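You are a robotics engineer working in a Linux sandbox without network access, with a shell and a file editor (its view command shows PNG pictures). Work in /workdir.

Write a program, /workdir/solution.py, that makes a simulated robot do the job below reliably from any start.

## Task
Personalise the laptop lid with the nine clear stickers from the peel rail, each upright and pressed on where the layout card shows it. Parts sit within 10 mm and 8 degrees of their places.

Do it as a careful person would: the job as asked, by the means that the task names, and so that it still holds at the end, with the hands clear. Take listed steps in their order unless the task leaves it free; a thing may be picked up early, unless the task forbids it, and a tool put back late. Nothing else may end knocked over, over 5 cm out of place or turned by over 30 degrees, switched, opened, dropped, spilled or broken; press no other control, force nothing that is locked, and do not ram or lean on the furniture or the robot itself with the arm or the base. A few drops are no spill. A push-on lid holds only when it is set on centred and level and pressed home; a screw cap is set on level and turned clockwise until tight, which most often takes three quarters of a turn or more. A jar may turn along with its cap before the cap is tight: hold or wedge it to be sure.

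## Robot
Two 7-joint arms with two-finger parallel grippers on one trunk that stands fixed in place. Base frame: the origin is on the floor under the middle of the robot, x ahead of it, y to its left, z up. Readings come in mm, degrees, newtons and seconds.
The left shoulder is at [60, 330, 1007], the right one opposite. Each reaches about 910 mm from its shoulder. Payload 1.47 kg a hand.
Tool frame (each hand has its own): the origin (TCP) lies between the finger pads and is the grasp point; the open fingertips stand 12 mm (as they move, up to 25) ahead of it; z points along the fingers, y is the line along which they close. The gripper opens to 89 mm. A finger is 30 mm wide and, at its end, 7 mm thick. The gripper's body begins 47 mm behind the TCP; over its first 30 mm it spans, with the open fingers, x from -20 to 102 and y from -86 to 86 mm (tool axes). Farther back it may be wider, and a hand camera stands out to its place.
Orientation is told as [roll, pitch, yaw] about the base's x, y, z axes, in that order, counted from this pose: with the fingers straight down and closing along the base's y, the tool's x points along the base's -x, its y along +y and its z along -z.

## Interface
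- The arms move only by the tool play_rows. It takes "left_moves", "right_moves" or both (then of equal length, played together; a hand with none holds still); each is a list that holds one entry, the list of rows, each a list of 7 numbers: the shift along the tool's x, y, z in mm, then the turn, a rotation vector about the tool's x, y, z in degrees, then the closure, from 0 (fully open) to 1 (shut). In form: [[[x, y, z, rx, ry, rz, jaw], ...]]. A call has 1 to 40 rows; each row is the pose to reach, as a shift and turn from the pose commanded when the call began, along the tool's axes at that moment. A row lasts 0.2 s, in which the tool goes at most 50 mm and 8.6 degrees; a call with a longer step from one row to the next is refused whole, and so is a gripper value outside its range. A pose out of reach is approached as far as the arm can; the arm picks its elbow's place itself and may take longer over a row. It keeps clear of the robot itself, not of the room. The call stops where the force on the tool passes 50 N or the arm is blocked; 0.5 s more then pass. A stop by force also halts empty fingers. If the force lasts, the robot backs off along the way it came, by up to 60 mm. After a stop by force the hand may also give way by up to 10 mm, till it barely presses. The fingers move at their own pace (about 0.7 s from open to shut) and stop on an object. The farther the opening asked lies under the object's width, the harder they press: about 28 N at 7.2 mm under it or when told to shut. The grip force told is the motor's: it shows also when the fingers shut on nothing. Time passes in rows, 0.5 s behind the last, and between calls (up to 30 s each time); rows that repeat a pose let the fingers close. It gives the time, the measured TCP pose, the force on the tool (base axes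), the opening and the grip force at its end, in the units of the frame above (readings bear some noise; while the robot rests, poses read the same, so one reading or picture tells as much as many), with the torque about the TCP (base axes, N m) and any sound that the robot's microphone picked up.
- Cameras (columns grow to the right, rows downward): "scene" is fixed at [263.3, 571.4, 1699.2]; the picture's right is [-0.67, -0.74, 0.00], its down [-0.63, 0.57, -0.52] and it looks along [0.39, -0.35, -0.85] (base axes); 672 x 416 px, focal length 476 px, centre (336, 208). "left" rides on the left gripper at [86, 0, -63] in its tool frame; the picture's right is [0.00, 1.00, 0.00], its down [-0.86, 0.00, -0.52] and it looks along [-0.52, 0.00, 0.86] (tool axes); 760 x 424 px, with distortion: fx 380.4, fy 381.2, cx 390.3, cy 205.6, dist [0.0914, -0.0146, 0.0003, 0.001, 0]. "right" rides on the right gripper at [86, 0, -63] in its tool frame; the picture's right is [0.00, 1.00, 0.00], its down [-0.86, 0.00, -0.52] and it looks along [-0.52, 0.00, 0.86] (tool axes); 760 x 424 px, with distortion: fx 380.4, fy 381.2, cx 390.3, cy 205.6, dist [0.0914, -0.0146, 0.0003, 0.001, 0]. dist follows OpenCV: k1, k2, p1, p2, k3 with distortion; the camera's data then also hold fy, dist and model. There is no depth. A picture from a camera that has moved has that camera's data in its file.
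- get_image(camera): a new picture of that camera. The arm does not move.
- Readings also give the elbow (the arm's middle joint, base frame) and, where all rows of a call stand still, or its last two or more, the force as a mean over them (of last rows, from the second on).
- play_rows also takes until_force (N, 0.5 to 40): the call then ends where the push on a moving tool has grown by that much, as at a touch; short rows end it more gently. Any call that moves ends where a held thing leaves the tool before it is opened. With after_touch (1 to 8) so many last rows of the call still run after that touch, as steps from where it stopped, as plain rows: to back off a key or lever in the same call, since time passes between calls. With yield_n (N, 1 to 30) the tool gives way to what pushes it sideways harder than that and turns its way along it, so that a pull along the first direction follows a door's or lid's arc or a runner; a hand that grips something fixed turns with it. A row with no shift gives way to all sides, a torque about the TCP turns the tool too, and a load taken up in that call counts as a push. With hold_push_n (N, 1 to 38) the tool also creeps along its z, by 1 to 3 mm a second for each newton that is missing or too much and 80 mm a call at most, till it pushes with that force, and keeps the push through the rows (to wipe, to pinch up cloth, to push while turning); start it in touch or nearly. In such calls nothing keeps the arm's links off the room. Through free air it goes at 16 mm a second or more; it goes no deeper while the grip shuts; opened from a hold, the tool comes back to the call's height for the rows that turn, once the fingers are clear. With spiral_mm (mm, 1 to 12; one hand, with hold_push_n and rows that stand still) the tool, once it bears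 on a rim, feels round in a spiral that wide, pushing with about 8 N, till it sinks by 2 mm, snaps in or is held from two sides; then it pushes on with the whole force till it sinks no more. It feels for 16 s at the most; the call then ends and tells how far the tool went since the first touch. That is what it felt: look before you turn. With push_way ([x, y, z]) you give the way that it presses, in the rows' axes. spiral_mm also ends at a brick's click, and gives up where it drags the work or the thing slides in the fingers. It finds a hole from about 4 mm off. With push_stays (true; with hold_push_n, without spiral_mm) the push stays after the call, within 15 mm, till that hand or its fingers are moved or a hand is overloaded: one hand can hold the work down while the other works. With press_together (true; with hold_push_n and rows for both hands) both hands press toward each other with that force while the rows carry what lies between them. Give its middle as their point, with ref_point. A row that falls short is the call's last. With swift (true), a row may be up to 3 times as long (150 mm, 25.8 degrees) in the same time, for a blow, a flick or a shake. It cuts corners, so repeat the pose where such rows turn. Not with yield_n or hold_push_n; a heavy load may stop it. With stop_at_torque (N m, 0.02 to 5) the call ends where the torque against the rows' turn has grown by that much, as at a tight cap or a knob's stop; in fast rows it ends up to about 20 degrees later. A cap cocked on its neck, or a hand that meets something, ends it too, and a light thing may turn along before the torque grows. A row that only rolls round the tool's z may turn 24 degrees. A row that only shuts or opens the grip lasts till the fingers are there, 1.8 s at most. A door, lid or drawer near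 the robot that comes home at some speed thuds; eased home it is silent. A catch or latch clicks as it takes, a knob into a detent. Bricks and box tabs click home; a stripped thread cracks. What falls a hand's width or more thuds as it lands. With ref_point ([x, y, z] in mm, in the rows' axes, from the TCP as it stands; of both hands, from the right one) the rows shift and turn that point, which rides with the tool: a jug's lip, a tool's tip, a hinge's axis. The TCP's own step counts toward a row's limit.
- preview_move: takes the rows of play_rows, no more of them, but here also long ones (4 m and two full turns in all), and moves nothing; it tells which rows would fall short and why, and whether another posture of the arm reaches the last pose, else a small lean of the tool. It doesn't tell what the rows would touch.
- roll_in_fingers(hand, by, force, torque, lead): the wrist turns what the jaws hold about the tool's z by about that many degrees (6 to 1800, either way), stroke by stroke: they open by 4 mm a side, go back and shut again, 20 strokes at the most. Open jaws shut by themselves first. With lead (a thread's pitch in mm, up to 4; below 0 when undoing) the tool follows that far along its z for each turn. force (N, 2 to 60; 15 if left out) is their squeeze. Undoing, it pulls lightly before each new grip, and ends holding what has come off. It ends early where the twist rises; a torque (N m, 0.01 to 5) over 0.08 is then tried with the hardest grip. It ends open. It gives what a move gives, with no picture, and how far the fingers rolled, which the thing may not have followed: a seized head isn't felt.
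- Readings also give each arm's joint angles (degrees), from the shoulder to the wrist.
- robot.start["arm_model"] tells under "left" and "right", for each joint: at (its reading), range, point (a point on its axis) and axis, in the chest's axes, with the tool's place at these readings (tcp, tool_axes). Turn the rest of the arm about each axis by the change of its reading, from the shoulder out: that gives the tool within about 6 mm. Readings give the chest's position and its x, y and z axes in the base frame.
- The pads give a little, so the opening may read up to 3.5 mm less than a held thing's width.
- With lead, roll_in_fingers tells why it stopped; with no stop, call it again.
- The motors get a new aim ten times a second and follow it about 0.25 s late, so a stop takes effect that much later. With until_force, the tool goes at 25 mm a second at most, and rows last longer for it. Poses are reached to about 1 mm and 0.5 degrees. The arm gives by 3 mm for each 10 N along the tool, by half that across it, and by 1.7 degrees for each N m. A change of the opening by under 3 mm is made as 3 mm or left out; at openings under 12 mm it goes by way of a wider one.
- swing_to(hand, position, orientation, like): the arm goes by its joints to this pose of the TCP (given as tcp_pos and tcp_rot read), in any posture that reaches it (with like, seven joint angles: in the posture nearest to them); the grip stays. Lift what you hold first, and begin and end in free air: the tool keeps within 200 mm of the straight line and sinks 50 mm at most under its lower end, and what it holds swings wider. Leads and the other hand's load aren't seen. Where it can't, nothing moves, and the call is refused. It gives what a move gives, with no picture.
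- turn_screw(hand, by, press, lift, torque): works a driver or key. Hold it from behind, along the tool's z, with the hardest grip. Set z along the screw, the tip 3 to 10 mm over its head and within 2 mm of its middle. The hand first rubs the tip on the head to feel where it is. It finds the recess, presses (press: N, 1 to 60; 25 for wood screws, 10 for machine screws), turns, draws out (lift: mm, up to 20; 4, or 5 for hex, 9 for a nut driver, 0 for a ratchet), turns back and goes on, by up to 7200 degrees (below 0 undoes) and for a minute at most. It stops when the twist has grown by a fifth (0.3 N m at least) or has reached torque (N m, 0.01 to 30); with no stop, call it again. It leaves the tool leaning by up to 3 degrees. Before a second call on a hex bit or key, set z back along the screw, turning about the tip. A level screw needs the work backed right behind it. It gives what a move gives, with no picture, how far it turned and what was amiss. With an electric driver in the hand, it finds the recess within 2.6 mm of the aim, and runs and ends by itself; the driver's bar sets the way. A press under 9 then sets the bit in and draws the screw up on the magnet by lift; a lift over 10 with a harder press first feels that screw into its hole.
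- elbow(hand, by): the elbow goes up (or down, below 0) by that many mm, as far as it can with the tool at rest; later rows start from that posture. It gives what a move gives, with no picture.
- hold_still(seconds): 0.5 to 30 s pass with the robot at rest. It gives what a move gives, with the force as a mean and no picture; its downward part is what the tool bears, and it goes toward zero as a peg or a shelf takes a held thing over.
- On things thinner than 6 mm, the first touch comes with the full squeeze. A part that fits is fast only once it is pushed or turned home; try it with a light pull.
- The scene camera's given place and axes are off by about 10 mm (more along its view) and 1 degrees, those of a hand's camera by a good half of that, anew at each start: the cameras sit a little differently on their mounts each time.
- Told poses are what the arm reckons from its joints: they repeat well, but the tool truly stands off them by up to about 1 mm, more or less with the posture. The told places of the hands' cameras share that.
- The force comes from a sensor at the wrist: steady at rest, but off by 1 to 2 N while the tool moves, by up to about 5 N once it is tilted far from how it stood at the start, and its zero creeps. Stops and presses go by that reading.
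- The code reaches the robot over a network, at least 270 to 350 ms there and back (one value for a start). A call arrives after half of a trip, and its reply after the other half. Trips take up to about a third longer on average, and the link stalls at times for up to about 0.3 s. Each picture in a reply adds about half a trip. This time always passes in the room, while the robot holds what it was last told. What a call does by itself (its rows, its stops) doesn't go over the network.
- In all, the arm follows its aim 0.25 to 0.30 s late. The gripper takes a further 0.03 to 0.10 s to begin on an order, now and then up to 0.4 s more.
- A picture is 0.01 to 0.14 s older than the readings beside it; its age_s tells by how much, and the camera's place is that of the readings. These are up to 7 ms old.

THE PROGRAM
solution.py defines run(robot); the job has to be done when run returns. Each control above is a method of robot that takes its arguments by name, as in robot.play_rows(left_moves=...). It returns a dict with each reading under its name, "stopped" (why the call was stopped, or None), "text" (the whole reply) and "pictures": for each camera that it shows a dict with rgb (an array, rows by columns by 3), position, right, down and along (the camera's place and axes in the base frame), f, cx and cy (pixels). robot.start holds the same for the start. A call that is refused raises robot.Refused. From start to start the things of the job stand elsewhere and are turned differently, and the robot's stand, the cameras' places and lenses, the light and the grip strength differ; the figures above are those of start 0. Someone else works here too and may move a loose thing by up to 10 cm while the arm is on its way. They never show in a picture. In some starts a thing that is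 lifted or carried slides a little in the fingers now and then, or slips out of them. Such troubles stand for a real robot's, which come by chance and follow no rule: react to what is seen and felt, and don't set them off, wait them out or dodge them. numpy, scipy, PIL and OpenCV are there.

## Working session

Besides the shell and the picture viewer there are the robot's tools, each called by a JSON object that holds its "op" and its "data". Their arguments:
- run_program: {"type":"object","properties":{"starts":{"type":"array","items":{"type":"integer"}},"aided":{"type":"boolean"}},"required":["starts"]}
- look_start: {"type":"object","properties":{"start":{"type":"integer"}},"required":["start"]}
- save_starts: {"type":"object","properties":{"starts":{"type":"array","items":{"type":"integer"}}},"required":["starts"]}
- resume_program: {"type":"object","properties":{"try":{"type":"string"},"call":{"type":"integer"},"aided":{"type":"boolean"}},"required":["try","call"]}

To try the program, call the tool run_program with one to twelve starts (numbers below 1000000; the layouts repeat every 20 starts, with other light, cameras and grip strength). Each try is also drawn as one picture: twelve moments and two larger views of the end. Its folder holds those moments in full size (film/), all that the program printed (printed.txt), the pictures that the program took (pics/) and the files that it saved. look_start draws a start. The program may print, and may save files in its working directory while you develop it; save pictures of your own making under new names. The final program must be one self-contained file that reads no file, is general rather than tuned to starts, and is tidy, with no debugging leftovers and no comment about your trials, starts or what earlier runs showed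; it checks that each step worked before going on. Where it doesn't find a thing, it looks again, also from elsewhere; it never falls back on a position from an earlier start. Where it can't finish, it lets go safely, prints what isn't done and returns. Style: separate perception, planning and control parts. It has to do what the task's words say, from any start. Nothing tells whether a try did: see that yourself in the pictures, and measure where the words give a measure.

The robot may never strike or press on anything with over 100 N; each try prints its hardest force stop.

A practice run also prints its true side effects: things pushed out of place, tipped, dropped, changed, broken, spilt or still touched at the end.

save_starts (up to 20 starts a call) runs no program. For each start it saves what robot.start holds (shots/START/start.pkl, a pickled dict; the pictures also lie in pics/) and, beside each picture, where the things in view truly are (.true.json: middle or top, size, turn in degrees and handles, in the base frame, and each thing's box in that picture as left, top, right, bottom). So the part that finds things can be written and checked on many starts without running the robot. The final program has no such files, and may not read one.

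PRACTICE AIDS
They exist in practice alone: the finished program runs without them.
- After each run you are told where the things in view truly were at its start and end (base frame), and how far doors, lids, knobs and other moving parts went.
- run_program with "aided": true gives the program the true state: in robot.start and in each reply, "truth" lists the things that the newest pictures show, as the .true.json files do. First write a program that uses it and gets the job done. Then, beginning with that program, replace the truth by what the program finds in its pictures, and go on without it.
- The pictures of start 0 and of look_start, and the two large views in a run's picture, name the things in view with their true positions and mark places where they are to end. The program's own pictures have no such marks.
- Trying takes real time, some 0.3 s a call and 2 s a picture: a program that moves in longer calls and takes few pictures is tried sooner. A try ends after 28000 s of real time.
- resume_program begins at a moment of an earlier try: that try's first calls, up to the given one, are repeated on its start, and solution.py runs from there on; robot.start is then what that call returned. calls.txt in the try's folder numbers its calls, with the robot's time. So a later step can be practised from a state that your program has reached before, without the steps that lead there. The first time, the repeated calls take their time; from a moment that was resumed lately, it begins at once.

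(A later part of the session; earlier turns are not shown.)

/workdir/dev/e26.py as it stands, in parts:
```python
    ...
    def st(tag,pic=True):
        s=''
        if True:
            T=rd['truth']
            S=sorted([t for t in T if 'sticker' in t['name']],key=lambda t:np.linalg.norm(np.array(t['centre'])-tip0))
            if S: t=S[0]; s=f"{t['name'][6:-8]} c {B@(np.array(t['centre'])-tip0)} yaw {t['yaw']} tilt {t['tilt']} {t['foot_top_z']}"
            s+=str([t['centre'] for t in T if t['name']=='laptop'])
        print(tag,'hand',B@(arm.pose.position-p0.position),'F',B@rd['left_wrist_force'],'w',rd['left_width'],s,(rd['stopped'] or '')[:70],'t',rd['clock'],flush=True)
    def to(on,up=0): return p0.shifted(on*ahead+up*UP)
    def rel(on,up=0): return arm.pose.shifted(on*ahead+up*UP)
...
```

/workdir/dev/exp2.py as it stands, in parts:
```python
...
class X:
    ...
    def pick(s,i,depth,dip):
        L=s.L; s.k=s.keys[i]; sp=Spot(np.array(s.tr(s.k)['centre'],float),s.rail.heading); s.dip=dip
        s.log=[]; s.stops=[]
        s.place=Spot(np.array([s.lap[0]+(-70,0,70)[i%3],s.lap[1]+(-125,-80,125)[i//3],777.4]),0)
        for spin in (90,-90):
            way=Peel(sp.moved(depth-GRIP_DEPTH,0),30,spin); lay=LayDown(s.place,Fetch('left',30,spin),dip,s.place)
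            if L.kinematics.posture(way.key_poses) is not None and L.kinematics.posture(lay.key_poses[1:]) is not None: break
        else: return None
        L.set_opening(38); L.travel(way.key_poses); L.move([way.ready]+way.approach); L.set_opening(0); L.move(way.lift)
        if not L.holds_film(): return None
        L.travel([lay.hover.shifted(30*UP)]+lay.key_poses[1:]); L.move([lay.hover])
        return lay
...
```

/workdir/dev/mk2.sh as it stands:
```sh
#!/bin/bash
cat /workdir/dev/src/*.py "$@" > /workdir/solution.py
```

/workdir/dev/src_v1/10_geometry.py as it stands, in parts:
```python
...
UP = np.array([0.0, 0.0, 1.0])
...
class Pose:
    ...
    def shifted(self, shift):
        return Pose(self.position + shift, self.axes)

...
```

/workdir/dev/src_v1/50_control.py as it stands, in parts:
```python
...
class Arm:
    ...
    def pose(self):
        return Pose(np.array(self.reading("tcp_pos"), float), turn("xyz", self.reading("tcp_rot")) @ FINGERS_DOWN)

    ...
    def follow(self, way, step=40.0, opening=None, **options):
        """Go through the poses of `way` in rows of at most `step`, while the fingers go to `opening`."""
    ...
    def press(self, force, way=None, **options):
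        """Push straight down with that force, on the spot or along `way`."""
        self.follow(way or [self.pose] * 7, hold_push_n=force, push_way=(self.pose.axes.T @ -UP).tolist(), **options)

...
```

```bash
cd /workdir/runs; grep -v '^$' 052_start313/printed.txt
```

```text
dip 100.49998382612169 tip [775.4 218.3 780. ] ahead [-1.  0. -0.]
start hand [0. 0. 0.] F [ 5.1 -0.5 11.6] w 0.4 sun c [17.4 -1.6  6. ] yaw -90.0 tilt 0 [777.0, 795.0][[695.0, 335.0, 753.0]]  t 148.4
open hand [-2.1  0.1 -0.7] F [ 5.1 -0.2 12.7] w 16.6 sun c [14.4 -1.6  6. ] yaw -90.0 tilt 0 [777.0, 795.0][[695.0, 335.0, 753.0]]  t 150.3
wipe hand [-5.7  0.6  1.1] F [2.4 0.1 8.9] w 15.9 sun c [14.4 -1.6  6. ] yaw -90.0 tilt 0 [777.0, 795.0][[695.0, 335.0, 753.0]]  t 151.7
wipe hand [-7.5  0.8  1.1] F [5.6 0.4 9.4] w 16.3 sun c [14.4 -1.6  6. ] yaw -90.0 tilt 0 [777.0, 795.0][[695.0, 335.0, 753.0]]  t 153.1
wipe hand [-9.6  0.3  1.4] F [11.6  0.8 10.4] w 17.8 sun c [14.4 -1.6  6. ] yaw -90.0 tilt 0 [777.0, 795.0][[695.0, 335.0, 753.0]]  t 154.6
wipe hand [-10.7   0.4   1.4] F [20.1  0.4 10.4] w 18.9 sun c [14.4 -1.6  6. ] yaw -90.0 tilt 0 [777.0, 795.0][[695.0, 335.0, 753.0]]  t 156.5
wipe hand [-25.8  -2.5   1.3] F [2.7 0.  5.8] w 15.5 sun c [-6.6 -3.7 -2. ] yaw -90.0 tilt 0 [777.0, 778.0][[695.0, 335.0, 753.0]]  t 158.1
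wipe hand [-21.9  -2.   -1. ] F [ 1.2 -2.1  6. ] w 15.9 sun c [-6.6 -3.7 -2. ] yaw -90.0 tilt 0 [777.0, 778.0][[695.0, 335.0, 753.0]]  t 159.5
wipe hand [-26.3  -1.9   0.9] F [ 2.2 -4.2  9.1] w 15.5 sun c [-6.6 -3.7 -2. ] yaw -90.0 tilt 0 [777.0, 778.0][[695.0, 335.0, 753.0]]  t 160.9
up hand [-30.    2.   17.8] F [0. 0. 0.] w 15.5 sun c [-6.6 -3.7 -2. ] yaw -90.0 tilt 0 [777.0, 778.0][[695.0, 335.0, 753.0]]  t 162.5
```

```bash
cd /workdir/dev; cat > v.py <<'EOF'
def trial(arm,st,to,rel,ahead):
    arm.press(12,[rel(-2)]*5,opening=16); st('open',False)
    arm.follow([to(-2,4)]*2); st('raise')
    for b in (-6,-9,-12,-15,-18,-22,-26):
        arm.follow([to(b,4)]*2,step=3); st('back')
EOF
./mk2.sh e26.py v.py
```

```text
(no output)
```

{"op": "resume_program", "data": {"try": "048_start313", "call": 61, "aided": true}}

```text
start 313: the program ran to its end; ended at 163 s after 10 calls; force stops 0; side effects: none; picture: runs/053_start313/film.png
truly, at the start (base frame, mm): laptop middle [695.0, 335.0, 753.0], turned 90.0 degrees; clear letter n sticker middle [585.0, 35.0, 810.0], turned -89.0 degrees; clear sun sticker middle [586.0, -15.0, 810.0], turned -89.0 degrees; clear letter d sticker middle [586.0, -65.0, 810.0], turned -89.0 degrees; clear letter r sticker middle [587.0, -114.0, 810.0], turned -89.0 degrees; clear fir sticker middle [587.0, -164.0, 810.0], turned -89.0 degrees; clear letter e sticker middle [588.0, -214.0, 810.0], turned -89.0 degrees; clear letter o sticker middle [588.0, -264.0, 810.0], turned -89.0 degrees; clear mountain sticker middle [589.0, -314.0, 810.0], turned -89.0 degrees; clear letter i sticker middle [589.0, -364.0, 810.0], turned -89.0 degrees; laptop lid middle [696.0, 335.0, 772.0], turned to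 -0.0 degrees (shut 0.0, open 100.0); motorbike sticker middle [716.0, 357.0, 778.0], turned -81.0 degrees; sticker peel rail middle [625.0, -164.0, 775.0], turned -89.0 degrees
truly, at the end (base frame, mm): laptop middle [695.0, 335.0, 753.0], turned 90.0 degrees; clear sun sticker middle [767.0, 220.0, 778.0], turned -90.0 degrees; backing paper scrap middle [911.0, 257.0, 740.0], its own corners [[863.0, 249.0, 740.0], [883.0, 227.0, 740.0], [916.0, 221.0, 740.0], [927.0, 299.0, 740.0]], 100% lying open; printer tray extension middle [944.0, 194.0, 766.0], slid to 0.0 (shut 0.0, open 82.0); printer paper flap middle [940.0, 176.0, 763.0], turned to 90.0 degrees (shut 0.0, open 90.0); laptop lid middle [696.0, 335.0, 772.0], turned to -0.0 degrees (shut 0.0, open 100.0); motorbike sticker middle [716.0, 357.0, 778.0], turned -81.0 degrees; layout card middle [950.0, 443.0, 829.0], turned -90.0 degrees; printer paper guide middle [1075.0, 160.0, 777.0], slid to 0.0 (shut 0.0, open 108.0); printer scanner unit middle [1070.0, 28.0, 903.0], turned to -0.0 degrees (shut 0.0, open 62.0); scanner lid middle [1100.0, 55.0, 920.0], turned to -0.0 degrees (shut 0.0, open 100.0); inkjet printer middle [1070.0, 28.0, 814.0], turned -142.0 degrees; backing of the hello sticker middle [822.0, -160.0, 740.0], turned -77.0 degrees; clear hello sticker middle [824.0, -169.0, 740.0], turned -77.0 degrees; sticker peel rail middle [625.0, -164.0, 775.0], turned -89.0 degrees
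truly, parts that move: laptop lid turns from 0 (shut) to 100 (open) degrees: -0 at the start, -0 to -0 on the way, -0 at the end; printer paper flap turns from 0 (shut) to 90 (open) degrees: 90 at the start, 90 to 90 on the way, 90 at the end; printer tray extension slides from 0 (shut) to 82 (open) mm: 0 at the start, 0 to 0 on the way, 0 at the end; printer paper guide slides from 0 (shut) to 108 (open) mm: 0 at the start, 0 to 0 on the way, 0 at the end; printer scanner unit turns from 0 (shut) to 62 (open) degrees: -0 at the start, -0 to -0 on the way, -0 at the end; scanner lid turns from 0 (shut) to 100 (open) degrees: -0 at the start, -0 to -0 on the way, -0 at the end
```

```bash
cd /workdir/runs; grep -v '^$' 053_start313/printed.txt
```

```text
dip 100.49998382612169 tip [775.4 218.3 780. ] ahead [-1.  0. -0.]
start hand [0. 0. 0.] F [ 5.1 -0.5 11.6] w 0.4 sun c [17.4 -1.6  6. ] yaw -90.0 tilt 0 [777.0, 795.0][[695.0, 335.0, 753.0]]  t 148.4
open hand [-1.8  0.2 -0.9] F [ 4.5 -1.5 11.8] w 16.6 sun c [14.4 -1.6  6. ] yaw -90.0 tilt 0 [777.0, 795.0][[695.0, 335.0, 753.0]]  t 150.5
raise hand [-2.1  0.2 -0.5] F [1.8 0.5 6.8] w 16.3 sun c [14.4 -1.6  6. ] yaw -90.0 tilt 0 [777.0, 795.0][[695.0, 335.0, 753.0]]  t 151.7
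back hand [-5.9  0.5  1. ] F [-0.2  1.5  2.6] w 15.5 sun c [14.4 -1.6  6. ] yaw -90.0 tilt 0 [777.0, 795.0][[695.0, 335.0, 753.0]]  t 153.1
back hand [-7.9 -1.3  1.4] F [0.5 0.4 0.4] w 15.9 sun c [14.4 -1.6  6. ] yaw -90.0 tilt 0 [777.0, 795.0][[695.0, 335.0, 753.0]]  t 154.6
back hand [-12.4  -0.2   4.3] F [-0.   0.3 -0.4] w 15.9 sun c [ 8.4 -1.6 -2. ] yaw -90.0 tilt 1 [777.0, 779.0][[695.0, 335.0, 753.0]]  t 156.0
back hand [-14.5   0.8   4.4] F [ 0.3  0.2 -0.3] w 15.9 sun c [ 8.4 -1.6 -2. ] yaw -90.0 tilt 1 [777.0, 779.0][[695.0, 335.0, 753.0]]  t 157.2
back hand [-18.4  -0.2   4.2] F [ 0.1  0.1 -0.3] w 15.9 sun c [ 8.4 -1.6 -2. ] yaw -90.0 tilt 1 [777.0, 779.0][[695.0, 335.0, 753.0]]  t 158.6
back hand [-21.6  -0.1   3.4] F [ 0.1 -0.1 -0.4] w 15.9 sun c [ 8.4 -1.6 -2. ] yaw -90.0 tilt 1 [777.0, 779.0][[695.0, 335.0, 753.0]]  t 160.0
back hand [-26.2  -0.2   4.5] F [0.2 0.5 0.1] w 15.9 sun c [ 8.4 -1.6 -2. ] yaw -90.0 tilt 1 [777.0, 779.0][[695.0, 335.0, 753.0]]  t 161.4
up hand [-31.   -0.5  27.5] F [ 0.1  0.3 -0.6] w 15.9 sun c [ 8.4 -1.6 -2. ] yaw -90.0 tilt 1 [777.0, 779.0][[695.0, 335.0, 753.0]]  t 163.0
```

```bash
cd /workdir/dev; python3 - <<'EOF'
s=open('exp2.py').read()
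s=s.replace("s.lap[0]+(-70,0,70)[i%3],s.lap[1]+(-125,-80,125)[i//3]","s.lap[0]+((-15,-78)[i//4] if i<8 else -78),s.lap[1]+((-125,-80,82,127)[i%4] if i<8 else 0)")
s+='''
def mkw(F0,shift,opening,F1,rise,back):
    def v(L,way,st):
        L.press(F0,[L.pose.shifted(shift*way.ahead)]*5,opening=opening); st('open')
        if F1: L.press(F1); st('pin')
        p=L.pose
        L.follow([p.shifted(rise*UP)]*2+[p.shifted(rise*UP-back*way.ahead)],step=3); st('back')
    return v
'''
open('exp2.py','w').write(s)
EOF
cat > v.py <<'EOF'
DEPTHS=(11,12,13.5,15.5); DIPS=(92,95,100,105)
VARIANTS={str(a):mkw(*a) for a in ((4,0,16,0,7,28),(4,0,16,12,13,30),(4,0,24,0,7,30),(8,-2,16,0,10,28))}
EOF
./mk2.sh exp2.py v.py
```

```text
(no output)
```

{"op": "run_program", "data": {"starts": [1040,1060,1045,1065,1052], "aided": true}}

```text
start 1040: the program ran to its end; ended at 325 s after 143 calls; force stops 0; side effects: none; picture: runs/054_start1040/film.png
truly, at the start (base frame, mm): laptop middle [645.0, 335.0, 753.0], turned 90.0 degrees; clear letter n sticker middle [603.0, 90.0, 810.0], turned -93.0 degrees; clear sun sticker middle [600.0, 41.0, 810.0], turned -93.0 degrees; clear letter d sticker middle [597.0, -9.0, 810.0], turned -93.0 degrees; clear letter r sticker middle [594.0, -59.0, 810.0], turned -93.0 degrees; clear fir sticker middle [591.0, -109.0, 810.0], turned -93.0 degrees; clear letter e sticker middle [588.0, -159.0, 810.0], turned -93.0 degrees; clear letter o sticker middle [585.0, -209.0, 810.0], turned -93.0 degrees; clear mountain sticker middle [582.0, -259.0, 810.0], turned -93.0 degrees; clear letter i sticker middle [579.0, -309.0, 810.0], turned -93.0 degrees; sticker peel rail middle [628.0, -111.0, 775.0], turned -93.0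 degrees; laptop lid middle [646.0, 335.0, 772.0], turned to -0.0 degrees (shut 0.0, open 100.0); motorbike sticker middle [666.0, 357.0, 778.0], turned -81.0 degrees; printer power button middle [826.0, 36.0, 913.0], slid to -0.0 (shut 0.0, open 2.0)
truly, at the end (base frame, mm): laptop middle [645.0, 335.0, 753.0], turned 90.0 degrees; clear letter n sticker middle [630.0, 210.0, 778.0], turned -89.0 degrees; clear sun sticker middle [630.0, 254.0, 778.0], turned -90.0 degrees; clear letter d sticker middle [629.0, 417.0, 778.0], turned -90.0 degrees; clear letter r sticker middle [630.0, 462.0, 778.0], turned -90.0 degrees; clear fir sticker middle [566.0, 210.0, 778.0], turned -90.0 degrees; clear letter e sticker middle [568.0, 256.0, 778.0], turned -90.0 degrees; clear letter o sticker middle [571.0, 417.0, 778.0], turned -90.0 degrees; clear mountain sticker middle [566.0, 462.0, 778.0], turned -91.0 degrees; laptop lid middle [646.0, 335.0, 772.0], turned to -0.0 degrees (shut 0.0, open 100.0); motorbike sticker middle [666.0, 357.0, 778.0], turned -81.0 degrees; backing paper scrap middle [861.0, 257.0, 740.0], its own corners [[813.0, 249.0, 740.0], [833.0, 227.0, 740.0], [866.0, 221.0, 740.0], [877.0, 299.0, 740.0]], 100% lying open; layout card middle [905.0, 442.0, 829.0], turned -89.0 degrees; printer tray extension middle [894.0, 194.0, 766.0], slid to 0.0 (shut 0.0, open 82.0); printer paper flap middle [890.0, 176.0, 763.0], turned to 90.0 degrees (shut 0.0, open 90.0); printer power button middle [826.0, 36.0, 913.0], slid to -0.0 (shut 0.0, open 2.0)
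truly, parts that move: laptop lid turns from 0 (shut) to 100 (open) degrees: -0 at the start, -0 to -0 on the way, -0 at the end; printer power button slides from 0 (shut) to 2 (open) mm: -0 at the start, -0 to -0 on the way, -0 at the end; printer copy button slides from 0 (shut) to 2 (open) mm: -0 at the start, -0 to -0 on the way, -0 at the end; printer scan button slides from 0 (shut) to 2 (open) mm: -0 at the start, -0 to -0 on the way, -0 at the end; printer paper flap turns from 0 (shut) to 90 (open) degrees: 90 at the start, 90 to 90 on the way, 90 at the end; printer tray extension slides from 0 (shut) to 82 (open) mm: 0 at the start, 0 to 0 on the way, 0 at the end; printer test button slides from 0 (shut) to 2 (open) mm: -0 at the start, -0 to -0 on the way, -0 at the end

start 1060: the program ran to its end; ended at 321 s after 141 calls; force stops 0; side effects: none; picture: runs/054_start1060/film.png
truly, at the start (base frame, mm): laptop middle [645.0, 335.0, 753.0], turned 90.0 degrees; clear letter n sticker middle [603.0, 90.0, 810.0], turned -93.0 degrees; clear sun sticker middle [600.0, 41.0, 810.0], turned -93.0 degrees; clear letter d sticker middle [597.0, -9.0, 810.0], turned -93.0 degrees; clear letter r sticker middle [594.0, -59.0, 810.0], turned -93.0 degrees; clear fir sticker middle [591.0, -109.0, 810.0], turned -93.0 degrees; clear letter e sticker middle [588.0, -159.0, 810.0], turned -93.0 degrees; clear letter o sticker middle [585.0, -209.0, 810.0], turned -93.0 degrees; clear mountain sticker middle [582.0, -259.0, 810.0], turned -93.0 degrees; clear letter i sticker middle [579.0, -309.0, 810.0], turned -93.0 degrees; sticker peel rail middle [628.0, -111.0, 775.0], turned -93.0 degrees; laptop lid middle [646.0, 335.0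, 772.0], turned to -0.0 degrees (shut 0.0, open 100.0); motorbike sticker middle [666.0, 357.0, 778.0], turned -81.0 degrees
truly, at the end (base frame, mm): laptop middle [645.0, 335.0, 753.0], turned 90.0 degrees; clear letter n sticker middle [629.0, 211.0, 778.0], turned -90.0 degrees; clear sun sticker middle [630.0, 256.0, 778.0], turned -90.0 degrees; clear letter d sticker middle [638.0, 416.0, 778.0], turned -90.0 degrees; clear letter r sticker middle [629.0, 461.0, 778.0], turned -90.0 degrees; clear fir sticker middle [569.0, 210.0, 778.0], turned -90.0 degrees; clear letter e sticker middle [567.0, 254.0, 778.0], turned -90.0 degrees; clear letter o sticker middle [567.0, 416.0, 778.0], turned -90.0 degrees; clear mountain sticker middle [567.0, 461.0, 778.0], turned -90.0 degrees; laptop lid middle [646.0, 335.0, 772.0], turned to -0.0 degrees (shut 0.0, open 100.0); motorbike sticker middle [666.0, 357.0, 778.0], turned -81.0 degrees; backing paper scrap middle [861.0, 257.0, 740.0], its own corners [[813.0, 249.0, 740.0], [833.0, 227.0, 740.0], [866.0, 221.0, 740.0], [877.0, 299.0, 740.0]], 100% lying open; layout card middle [905.0, 442.0, 829.0], turned -89.0 degrees; printer tray extension middle [894.0, 194.0, 766.0], slid to 0.0 (shut 0.0, open 82.0); printer paper flap middle [890.0, 176.0, 763.0], turned to 90.0 degrees (shut 0.0, open 90.0)
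truly, parts that move: laptop lid turns from 0 (shut) to 100 (open) degrees: -0 at the start, -0 to -0 on the way, -0 at the end; printer paper flap turns from 0 (shut) to 90 (open) degrees: 90 at the start, 90 to 90 on the way, 90 at the end; printer tray extension slides from 0 (shut) to 82 (open) mm: 0 at the start, 0 to 0 on the way, 0 at the end

start 1045: the program ran to its end; ended at 338 s after 142 calls; force stops 0; side effects: none; picture: runs/054_start1045/film.png
truly, at the start (base frame, mm): laptop middle [645.0, 335.0, 753.0], turned 90.0 degrees; clear letter n sticker middle [616.0, 93.0, 810.0], turned -105.0 degrees; clear sun sticker middle [603.0, 45.0, 810.0], turned -105.0 degrees; clear letter d sticker middle [590.0, -4.0, 810.0], turned -105.0 degrees; clear letter r sticker middle [578.0, -52.0, 810.0], turned -105.0 degrees; clear fir sticker middle [565.0, -100.0, 810.0], turned -105.0 degrees; clear letter e sticker middle [552.0, -149.0, 810.0], turned -105.0 degrees; clear letter o sticker middle [539.0, -197.0, 810.0], turned -105.0 degrees; clear mountain sticker middle [526.0, -245.0, 810.0], turned -105.0 degrees; clear letter i sticker middle [513.0, -293.0, 810.0], turned -105.0 degrees; laptop lid middle [646.0, 335.0, 772.0], turned to -0.0 degrees (shut 0.0, open 100.0); motorbike sticker middle [666.0, 357.0, 778.0], turned -81.0 degrees; sticker peel rail middle [601.0, -110.0, 775.0], turned -105.0 degrees; printer power button middle [826.0, 36.0, 913.0], slid to -0.0 (shut 0.0, open 2.0); printer copy button middle [844.0, 14.0, 913.0], slid to -0.0 (shut 0.0, open 2.0)
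truly, at the end (base frame, mm): laptop middle [645.0, 335.0, 753.0], turned 90.0 degrees; clear letter n sticker middle [630.0, 211.0, 778.0], turned -91.0 degrees; clear sun sticker middle [632.0, 255.0, 778.0], turned -90.0 degrees; clear letter d sticker middle [636.0, 420.0, 778.0], turned -90.0 degrees; clear letter r sticker middle [629.0, 463.0, 778.0], turned -90.0 degrees; clear fir sticker middle [566.0, 210.0, 778.0], turned -90.0 degrees; clear letter e sticker middle [567.0, 256.0, 778.0], turned -90.0 degrees; clear letter o sticker middle [567.0, 417.0, 778.0], turned -90.0 degrees; clear mountain sticker middle [566.0, 462.0, 778.0], turned -90.0 degrees; clear letter i sticker middle [566.0, 336.0, 778.0], turned -90.0 degrees; laptop lid middle [646.0, 335.0, 772.0], turned to -0.0 degrees (shut 0.0, open 100.0); motorbike sticker middle [666.0, 357.0, 778.0], turned -81.0 degrees; backing paper scrap middle [861.0, 257.0, 740.0], its own corners [[813.0, 249.0, 740.0], [833.0, 227.0, 740.0], [866.0, 221.0, 740.0], [877.0, 299.0, 740.0]], 100% lying open; layout card middle [891.0, 440.0, 829.0], turned -92.0 degrees; printer tray extension middle [894.0, 194.0, 766.0], slid to 0.0 (shut 0.0, open 82.0); printer paper flap middle [890.0, 176.0, 763.0], turned to 90.0 degrees (shut 0.0, open 90.0)
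truly, parts that move: laptop lid turns from 0 (shut) to 100 (open) degrees: -0 at the start, -0 to -0 on the way, -0 at the end; printer power button slides from 0 (shut) to 2 (open) mm: -0 at the start, -0 to -0 on the way, -0 at the end; printer copy button slides from 0 (shut) to 2 (open) mm: -0 at the start, -0 to -0 on the way, -0 at the end; printer scan button slides from 0 (shut) to 2 (open) mm: -0 at the start, -0 to -0 on the way, -0 at the end; printer paper flap turns from 0 (shut) to 90 (open) degrees: 90 at the start, 90 to 90 on the way, 90 at the end; printer tray extension slides from 0 (shut) to 82 (open) mm: 0 at the start, 0 to 0 on the way, 0 at the end; printer test button slides from 0 (shut) to 2 (open) mm: -0 at the start, -0 to -0 on the way, -0 at the end

start 1065: the program ran to its end; ended at 325 s after 142 calls; force stops 0; side effects: none; picture: runs/054_start1065/film.png
truly, at the start (base frame, mm): laptop middle [645.0, 335.0, 753.0], turned 90.0 degrees; clear letter n sticker middle [616.0, 93.0, 810.0], turned -105.0 degrees; clear sun sticker middle [603.0, 45.0, 810.0], turned -105.0 degrees; clear letter d sticker middle [590.0, -4.0, 810.0], turned -105.0 degrees; clear letter r sticker middle [578.0, -52.0, 810.0], turned -105.0 degrees; clear fir sticker middle [565.0, -100.0, 810.0], turned -105.0 degrees; clear letter e sticker middle [552.0, -149.0, 810.0], turned -105.0 degrees; clear letter o sticker middle [539.0, -197.0, 810.0], turned -105.0 degrees; clear mountain sticker middle [526.0, -245.0, 810.0], turned -105.0 degrees; clear letter i sticker middle [513.0, -293.0, 810.0], turned -105.0 degrees; sticker peel rail middle [601.0, -110.0, 775.0], turned -105.0 degrees; laptop lid middle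 [646.0, 335.0, 772.0], turned to -0.0 degrees (shut 0.0, open 100.0); backing of the hello sticker middle [772.0, -160.0, 740.0], turned -77.0 degrees; clear hello sticker middle [774.0, -169.0, 740.0], turned -77.0 degrees; motorbike sticker middle [666.0, 357.0, 778.0], turned -81.0 degrees
truly, at the end (base frame, mm): laptop middle [645.0, 335.0, 753.0], turned 90.0 degrees; clear letter n sticker middle [628.0, 212.0, 778.0], turned -90.0 degrees; clear sun sticker middle [630.0, 256.0, 778.0], turned -90.0 degrees; clear letter d sticker middle [631.0, 419.0, 778.0], turned -90.0 degrees; clear letter r sticker middle [629.0, 462.0, 778.0], turned -90.0 degrees; clear fir sticker middle [566.0, 211.0, 778.0], turned -90.0 degrees; clear letter e sticker middle [567.0, 255.0, 778.0], turned -90.0 degrees; clear letter o sticker middle [567.0, 418.0, 778.0], turned -90.0 degrees; clear mountain sticker middle [567.0, 462.0, 778.0], turned -90.0 degrees; clear letter i sticker middle [567.0, 334.0, 778.0], turned -90.0 degrees; laptop lid middle [646.0, 335.0, 772.0], turned to -0.0 degrees (shut 0.0, open 100.0); motorbike sticker middle [666.0, 357.0, 778.0], turned -81.0 degrees; backing paper scrap middle [861.0, 257.0, 740.0], its own corners [[813.0, 249.0, 740.0], [833.0, 227.0, 740.0], [866.0, 221.0, 740.0], [877.0, 299.0, 740.0]], 100% lying open; layout card middle [891.0, 440.0, 829.0], turned -92.0 degrees; printer tray extension middle [894.0, 194.0, 766.0], slid to 0.0 (shut 0.0, open 82.0); printer paper flap middle [890.0, 176.0, 763.0], turned to 90.0 degrees (shut 0.0, open 90.0)
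truly, parts that move: laptop lid turns from 0 (shut) to 100 (open) degrees: -0 at the start, -0 to -0 on the way, -0 at the end; printer paper flap turns from 0 (shut) to 90 (open) degrees: 90 at the start, 90 to 90 on the way, 90 at the end; printer tray extension slides from 0 (shut) to 82 (open) mm: 0 at the start, 0 to 0 on the way, 0 at the end

start 1052: the program ran to its end; ended at 325 s after 143 calls; force stops 0; side effects: none; picture: runs/054_start1052/film.png
truly, at the start (base frame, mm): laptop middle [645.0, 285.0, 753.0], turned 90.0 degrees; clear letter n sticker middle [620.0, 54.0, 810.0], turned -102.0 degrees; clear sun sticker middle [610.0, 5.0, 810.0], turned -102.0 degrees; clear letter d sticker middle [600.0, -44.0, 810.0], turned -102.0 degrees; clear letter r sticker middle [590.0, -93.0, 810.0], turned -102.0 degrees; clear fir sticker middle [580.0, -142.0, 810.0], turned -102.0 degrees; clear letter e sticker middle [570.0, -191.0, 810.0], turned -102.0 degrees; clear letter o sticker middle [560.0, -240.0, 810.0], turned -102.0 degrees; clear mountain sticker middle [550.0, -289.0, 810.0], turned -102.0 degrees; clear letter i sticker middle [540.0, -338.0, 810.0], turned -102.0 degrees; sticker peel rail middle [616.0, -150.0, 775.0], turned -102.0 degrees; laptop lid middle [646.0, 285.0, 772.0], turned to -0.0 degrees (shut 0.0, open 100.0); motorbike sticker middle [666.0, 307.0, 778.0], turned -81.0 degrees
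truly, at the end (base frame, mm): laptop middle [645.0, 285.0, 753.0], turned 90.0 degrees; clear letter n sticker middle [630.0, 161.0, 778.0], turned -90.0 degrees; clear sun sticker middle [629.0, 207.0, 778.0], turned -90.0 degrees; clear letter d sticker middle [630.0, 368.0, 778.0], turned -90.0 degrees; clear letter r sticker middle [630.0, 413.0, 778.0], turned -90.0 degrees; clear fir sticker middle [567.0, 161.0, 778.0], turned -90.0 degrees; clear letter e sticker middle [566.0, 205.0, 778.0], turned -90.0 degrees; clear letter o sticker middle [566.0, 369.0, 778.0], turned -90.0 degrees; clear mountain sticker middle [566.0, 411.0, 778.0], turned -90.0 degrees; clear letter i sticker middle [566.0, 285.0, 778.0], turned -90.0 degrees; laptop lid middle [646.0, 285.0, 772.0], turned to -0.0 degrees (shut 0.0, open 100.0); motorbike sticker middle [666.0, 307.0, 778.0], turned -81.0 degrees; backing paper scrap middle [861.0, 207.0, 740.0], its own corners [[813.0, 199.0, 740.0], [833.0, 177.0, 740.0], [866.0, 171.0, 740.0], [877.0, 249.0, 740.0]], 100% lying open; layout card middle [890.0, 390.0, 829.0], turned -90.0 degrees; printer tray extension middle [894.0, 144.0, 766.0], slid to 0.0 (shut 0.0, open 82.0); printer paper flap middle [890.0, 126.0, 763.0], turned to 90.0 degrees (shut 0.0, open 90.0)
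truly, parts that move: laptop lid turns from 0 (shut) to 100 (open) degrees: -0 at the start, -0 to -0 on the way, -0 at the end; printer paper flap turns from 0 (shut) to 90 (open) degrees: 90 at the start, 90 to 90 on the way, 90 at the end; printer tray extension slides from 0 (shut) to 82 (open) mm: 0 at the start, 0 to 0 on the way, 0 at the end
```

```bash
cd /workdir/dev; python3 ag.py 054 -v
```

```text
== (4, 0, 24, 0, 7, 30) n 12 move mean [-0.8 -0.1  0. ] sd [1.1 0.3 0. ] max [2. 1. 0.] stops50 0
 11,92 t e1 T17 -0,5.9 F-5,12|o e-1 T13 -0,1.4 F-1,4|b e0 T0 -30,6.8 F-0,0|e e0 T0 -36,31.2 l1 a0 
 12,92 t e1 T17 -1,6.7 F-5,10|o e1 T10 -1,1.6 F-2,4|b e2 T0 -31,6.5 F0,0|e e2 T0 -36,30.4 l0 a0 
 12,95 t e1 T17 -0,5.4 F-4,12|o e1 T10 -0,3.1 F-3,5|b e2 T0 -31,7.9 F-0,0|e e2 T0 -35,32.6 l-1 a0 
 12,100 t e0 T17 0,5.4 F-5,12|o e-1 T15 0,3.1 F-1,4|b e-1 T0 -30,8.3 F0,-0|e e-1 T0 -35,31.7 l1 a0 
 12,105 t e1 T17 1,4.6 F-5,12|o e-0 T16 1,3.1 F-0,3|b e0 T0 -30,7.5 F0,0|e e0 T0 -34,32.1 l0 a1 
 12,105 t e1 T17 0,5.7 F-4,10|o e-0 T16 1,4.1 F0,3|b e-1 T0 -30,9.0 F0,-0|e e-1 T0 -35,32.4 l-1 a0 
 12,105 t e2 T17 2,5.0 F-2,12|o e1 T15 1,3.9 F1,4|b e1 T0 -30,8.4 F0,0|e e1 T0 -35,32.3 l2 a0 
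 14,95 t e0 T17 -1,4.7 F-6,12|o e-1 T13 -1,2.4 F-0,4|b e-1 T0 -31,7.8 F0,0|e e-1 T0 -37,32.1 l0 a0 
 16,92 t e2 T17 -0,1.9 F-5,10|o e0 T13 -0,0.3 F-1,3|b e0 T0 -31,6.7 F-0,1|e e0 T0 -36,30.7 l1 a0 
 16,95 t e1 T17 -0,3.9 F-5,11|o e-1 T14 0,1.7 F-1,4|b e0 T0 -31,7.0 F-0,-0|e e0 T0 -36,30.4 l1 a0 
 16,105 t e2 T17 0,2.0 F-5,11|o e1 T16 0,-0.6 F-1,4|b e0 T0 -30,5.7 F2,2|e e0 T0 -35,28.9 l2 a0 
 16,105 t e1 T17 1,2.4 F-6,12|o e2 T15 1,1.1 F0,4|b e2 T0 -30,5.8 F0,1|e e2 T0 -35,29.8 l0 a0 
== (8, -2, 16, 0, 10, 28) n 11 move mean [-0.7  0.1  0. ] sd [1.9 0.3 0. ] max [5. 1. 0.] stops50 0
 11,100 t e1 T17 0,7.0 F-5,12|o e-0 T16 -0,2.9 F0,6|b e0 T0 -30,8.8 F-0,-0|e e0 T0 -35,33.0 l1 a0 
 11,105 t e1 T17 2,6.9 F-2,12|o e-1 T17 0,4.2 F-0,8|b e0 T0 -29,10.0 F0,-0|e e0 T0 -34,34.1 l0 a0 
 12,100 t e1 T17 0,7.4 F-3,11|o e-0 T16 -2,3.4 F0,7|b e-1 T0 -30,9.7 F0,-0|e e-1 T0 -36,33.3 l0 a0 
 12,100 t e1 T17 0,5.6 F-5,12|o e1 T16 0,2.9 F1,8|b e-1 T0 -30,8.7 F0,1|e e-1 T0 -35,32.4 l0 a0 
 12,105 t e1 T17 1,6.2 F-5,12|o e0 T17 2,4.3 F2,8|b e6 T0 -30,9.1 F0,-0|e e6 T0 -35,33.1 l3 a0 
 14,95 t e1 T17 -0,5.1 F-5,11|o e-0 T16 -0,2.1 F0,8|b e0 T0 -31,8.1 F0,-0|e e0 T0 -35,31.5 l1 a0 
 14,95 t e1 T17 0,4.8 F-5,12|o e-0 T16 1,2.4 F1,8|b e0 T0 -30,6.6 F0,-0|e e0 T0 -35,30.8 l1 a0 
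 14,100 t e2 T17 0,3.9 F-4,12|o e-1 T17 1,2.9 F1,8|b e0 T0 -30,7.6 F-0,0|e e0 T0 -35,31.9 l-1 a0 
 16,92 t e1 T17 -1,2.7 F-6,12|o e-1 T16 0,1.5 F0,9|b e1 T0 -31,6.4 F0,0|e e1 T0 -36,29.9 l1 a0 
 16,100 t e2 T17 1,3.6 F-4,11|o e1 T16 0,2.9 F1,8|b e0 T0 -30,8.2 F0,0|e e0 T0 -35,32.1 l0 a0 
 16,105 t e1 T17 1,2.8 F-4,12|o e0 T17 1,1.4 F3,7|b e0 T0 -30,7.0 F0,0|e e0 T0 -35,31.0 l-1 a0 
== (4, 0, 16, 0, 7, 28) n 11 move mean [-0.5  0.   0. ] sd [2.8 0.  0. ] max [7. 0. 0.] stops50 0
 11,100 t e1 T17 0,5.7 F-6,12|o e-1 T17 0,3.2 F1,4|b e-1 T0 -28,8.0 F0,-0|e e-1 T0 -34,31.6 l1 a0 
 11,105 t e0 T17 0,6.6 F-4,12|o e-1 T17 0,3.6 F0,4|b e-1 T0 -29,9.9 F-0,-0|e e-1 T0 -34,33.6 l0 a0 
 11,105 t e1 T17 1,5.0 F-5,12|o e0 T17 2,4.4 F1,3|b e0 T0 -27,9.4 F0,0|e e0 T0 -32,33.1 l-1 a0 
 12,92 t e1 T17 -1,6.4 F-6,12|o e-1 T16 -1,1.6 F-2,4|b e-1 T0 -29,7.0 F-0,0|e e-1 T0 -34,30.2 l0 a0 
 12,95 t e1 T17 -0,6.9 F-5,11|o e-0 T16 0,2.1 F-1,4|b e-1 T0 -29,7.2 F0,0|e e-1 T0 -34,31.3 l2 a0 
 14,92 t e1 T17 -0,3.7 F-4,12|o e-0 T16 -0,1.6 F-2,4|b e4 T0 -29,7.4 F0,0|e e4 T0 -34,30.7 l0 a0 
 14,92 t e0 T17 -2,5.3 F-6,11|o e-2 T16 -1,1.5 F-1,4|b e-2 T0 -30,6.4 F0,0|e e-2 T0 -35,31.3 l2 a0 
 14,105 t e1 T17 0,4.3 F-5,10|o e0 T17 1,3.4 F0,5|b e-1 T0 -28,7.6 F0,-0|e e-1 T0 -33,31.6 l0 a0 
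 16,100 t e2 T17 1,3.2 F-6,13|o e-1 T17 2,3.0 F-0,4|b e0 T0 -28,7.8 F0,0|e e0 T0 -32,31.5 l-1 a0 
 16,100 t e1 T17 -0,3.0 F-4,10|o e-1 T17 0,2.9 F0,4|b e-1 T0 -28,7.3 F0,1|e e-1 T0 -34,31.2 l1 a0 
 16,105 t e1 T17 -0,3.0 F-6,11|o e0 T17 0,2.0 F0,4|b e8 T0 -28,6.3 F-0,-0|e e8 T0 -33,30.7 l-1 a0 
== (4, 0, 16, 12, 13, 30) n 11 move mean [-1.5  0.1  0. ] sd [0.7 0.3 0. ] max [2. 1. 0.] stops50 0
 11,100 t e1 T17 1,7.6 F-3,12|o e1 T16 -0,3.9 F-1,3|p e1 T17 6,0.7 F4,11|b e0 T0 -30,6.0 F-0,0|e e0 T0 -35,29.8 l-1 a0 
 12,92 t e0 T17 -1,4.5 F-6,12|o e-0 T15 -1,1.6 F-1,3|p e-1 T17 2,0.8 F-1,12|b e0 T0 -31,5.2 F0,0|e e0 T0 -36,28.6 l0 a0 
 12,105 t e1 T17 0,4.9 F-4,11|o e0 T17 1,3.9 F0,4|p e1 T17 6,0.4 F5,10|b e-1 T0 -30,6.3 F0,-1|e e-1 T0 -35,30.1 l0 a0 
 12,105 t e1 T17 0,5.4 F-3,12|o e-1 T17 1,4.2 F0,5|p e1 T17 5,1.8 F4,10|b e-1 T0 -30,7.0 F0,0|e e-1 T0 -35,30.7 l2 a0 
 14,92 t e1 T17 -1,4.4 F-5,13|o e-0 T15 -2,1.8 F-2,4|p e1 T16 2,0.5 F-1,12|b e0 T0 -32,5.6 F0,0|e e0 T0 -37,29.1 l1 a-1 
 14,92 t e2 T17 -0,4.0 F-4,11|o e1 T15 -0,1.5 F-0,4|p e1 T16 2,0.7 F0,12|b e0 T0 -31,6.5 F-0,0|e e0 T0 -35,30.9 l0 a0 
 14,95 t e0 T17 -1,4.2 F-4,10|o e-0 T16 -0,2.1 F-1,4|p e0 T17 4,0.1 F2,11|b e-1 T0 -31,6.3 F0,0|e e-1 T0 -36,29.7 l1 a0 
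 14,105 t e1 T17 0,4.5 F-5,11|o e0 T17 1,4.2 F0,5|p e1 T17 6,1.0 F5,10|b e-1 T0 -30,5.2 F0,0|e e-1 T0 -35,29.1 l-1 a0 
 14,105 t e2 T17 2,4.8 F-4,12|o e1 T17 3,3.7 F0,4|p e2 T17 7,0.5 F5,10|b e0 T0 -29,4.6 F0,0|e e0 T0 -34,28.5 l1 a0 
 16,95 t e2 T17 0,4.1 F-3,11|o e-0 T16 -0,2.5 F-0,4|p e0 T17 4,0.9 F3,11|b e0 T0 -30,5.3 F0,-0|e e0 T0 -35,29.8 l1 a0 
 16,105 t e1 T17 -0,2.5 F-4,10|o e0 T17 1,0.9 F-0,4|p e1 T17 3,-1.2 F-1,14|b e-1 T0 -31,4.7 F0,1|e e-1 T0 -36,28.4 l0 a-1 
```

```bash
cd /workdir/runs; grep -v '^$' 048_start319/printed.txt | cut -c1-200 | grep -v '^##    [a-z]' | head -50; grep -h REFUSED 038_*/printed.txt 048_*/printed.txt 029_*/printed.txt 033_*/printed.txt | sed -E 's/.*swing_to //' | cut -c1-110 | awk '{k=$1; n[k]++; print} END{for(k in n) print k,n[k]}' | sort | awk 'NR%3==0' | head -40
```

```text
##   felt [703.5 340.1 777.9] [703.5 340.1 777.8]
##   TROUBLE in read_card only 3 stickers were read off the card
## read_card call 26 t 66.2 w 0.0 88.9 
##   lid [712.6 350.7 777.8] -0.0 mount [ 7.7  8.7 -3.5 -0.2  0.3  0.1] 0
##   felt [710.1 356.4 777.2] [710.1 356.4 777.5]
## read_card call 53 t 135.0 w 0.0 88.9 
##   lid [712.2 353.2 777.5] -0.2 mount [ 7.8  8.7 -3.3 -0.2  0.3  0.1] 9
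## survey_rail call 62 t 154.0 w 88.9 88.9 
##   see peel sun 0.94 [ 0.4 -0.7  0. ]
## peel call 70 t 179.1 w 88.9 0.4 [sun: off [-175.2 -180.1   -9. ] tilt 31 z [905.0, 932.0]]
##   REFUSED call 71 swing_to left [   2.    5.  -10.  141.   86.  100. -147.] it found no way there; nothing moved
##   REFUSED call 72 swing_to left [   2.    5.  -10.  141.   86.  100. -147.] it found no way there; nothing moved
##   REFUSED call 72 swing_to left [ -4.   3.  -2. 132.  72.  92. -84.] it found no way there; nothing moved
##   TROUBLE in hand_over the left hand did not reach its pose
## hand_over call 75 t 189.8 w 39.4 0.4 [sun: off [-175.2 -182.1   -8. ] tilt 32 z [905.0, 933.0]]
Setback with the sticker for +133 mm across and +52 mm up from the lid's print: the left hand did not reach its pose.
##   REFUSED call 75 swing_to right [  43.   19.    7.  113.  -86.   50. -149.] it found no way there; nothing moved
##   REFUSED call 75 swing_to right [  42.   18.    7.  114.  -87.   49. -148.] it found no way there; nothing moved
##   REFUSED call 76 swing_to right [  42.   18.    7.  114.  -87.   49. -148.] it found no way there; nothing moved
##   REFUSED call 79 swing_to right [  43.   19.    7.  113.  -86.   50. -149.] it found no way there; nothing moved
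##   REFUSED call 79 swing_to right [  42.   18.    7.  114.  -87.   49. -148.] it found no way there; nothing moved
##   REFUSED call 82 swing_to right [  43.   19.    7.  113.  -86.   50. -149.] it found no way there; nothing moved
##   TROUBLE in put_back the right hand did not reach its pose
## put_back call 86 t 205.0 w 38.6 0.4 [sun: off [-175.2 -183.1   -8. ] tilt 32 z [905.0, 933.0]]
Cannot go on: the right hand did not reach its pose.
Not done: no sticker was put on.
## END [fir: off [-150.4 -581.4   -9. ] tilt 0 z [810.0, 810.0]]
## END [sun: off [-175.2 -183.1   -8. ] tilt 32 z [905.0, 933.0]]
## END [mountain: off [-149.  -478.1   -9. ] tilt 0 z [810.0, 810.0]]
## END [letter r: off [ -32.  -522.8   -9. ] tilt 0 z [810.0, 810.0]]
## END [letter i: off [ -71.  -727.5   -9. ] tilt 0 z [810.0, 810.0]]
## END [letter d: off [ -24. -389.   -9.] tilt 0 z [810.0, 810.0]]
## END [letter e: off [ -47. -494.   -9.] tilt 0 z [810.0, 810.0]]
## END [letter o: off [ -55.  -460.7   -9. ] tilt 0 z [810.0, 810.0]]
## END [letter n: off [  -9.  -120.5   -9. ] tilt 0 z [810.0, 810.0]]
left [   2.    5.  -10.  141.   86.  100. -147.] it found no way there; nothing moved
left [  4.  -8.   3. 132.  -2.  41. 100.] it found no way there; nothing moved
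left [ -4.   3.  -2. 132.  72.  92. -84.] it found no way there; nothing moved
left [ 12.  12.  -7. 112.  -1.  36. -84.] it found no way there; nothing moved
right [   5.   -5.  -11.  141.   81.   90. -137.] it found no way there; nothing moved
right [   5.   -5.  -11.  141.   81.   90. -137.] it found no way there; nothing moved
right [   5.   -5.  -11.  141.   81.   90. -137.] it found no way there; nothing moved
right [   5.   -5.  -11.  141.   81.   90. -137.] it found no way there; nothing moved
right [   5.   -5.  -11.  141.   81.   90. -137.] it found no way there; nothing moved
right [   5.   -5.  -11.  141.   81.   90. -137.] it found no way there; nothing moved
right [   5.   -5.  -11.  141.   81.   90. -137.] it found no way there; nothing moved
right [   5.   -5.  -11.  141.   81.   90. -137.] it found no way there; nothing moved
right [   7.   -7.  -13.  142.  -41.   52. -121.] it found no way there; nothing moved
right [  12.   -5.   -5.  141.  -23.   56. -134.] it found no way there; nothing moved
right [  42.   18.    7.  114.  -87.   49. -148.] it found no way there; nothing moved
right [  43.   19.    7.  113.  -86.   50. -149.] it found no way there; nothing moved
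```

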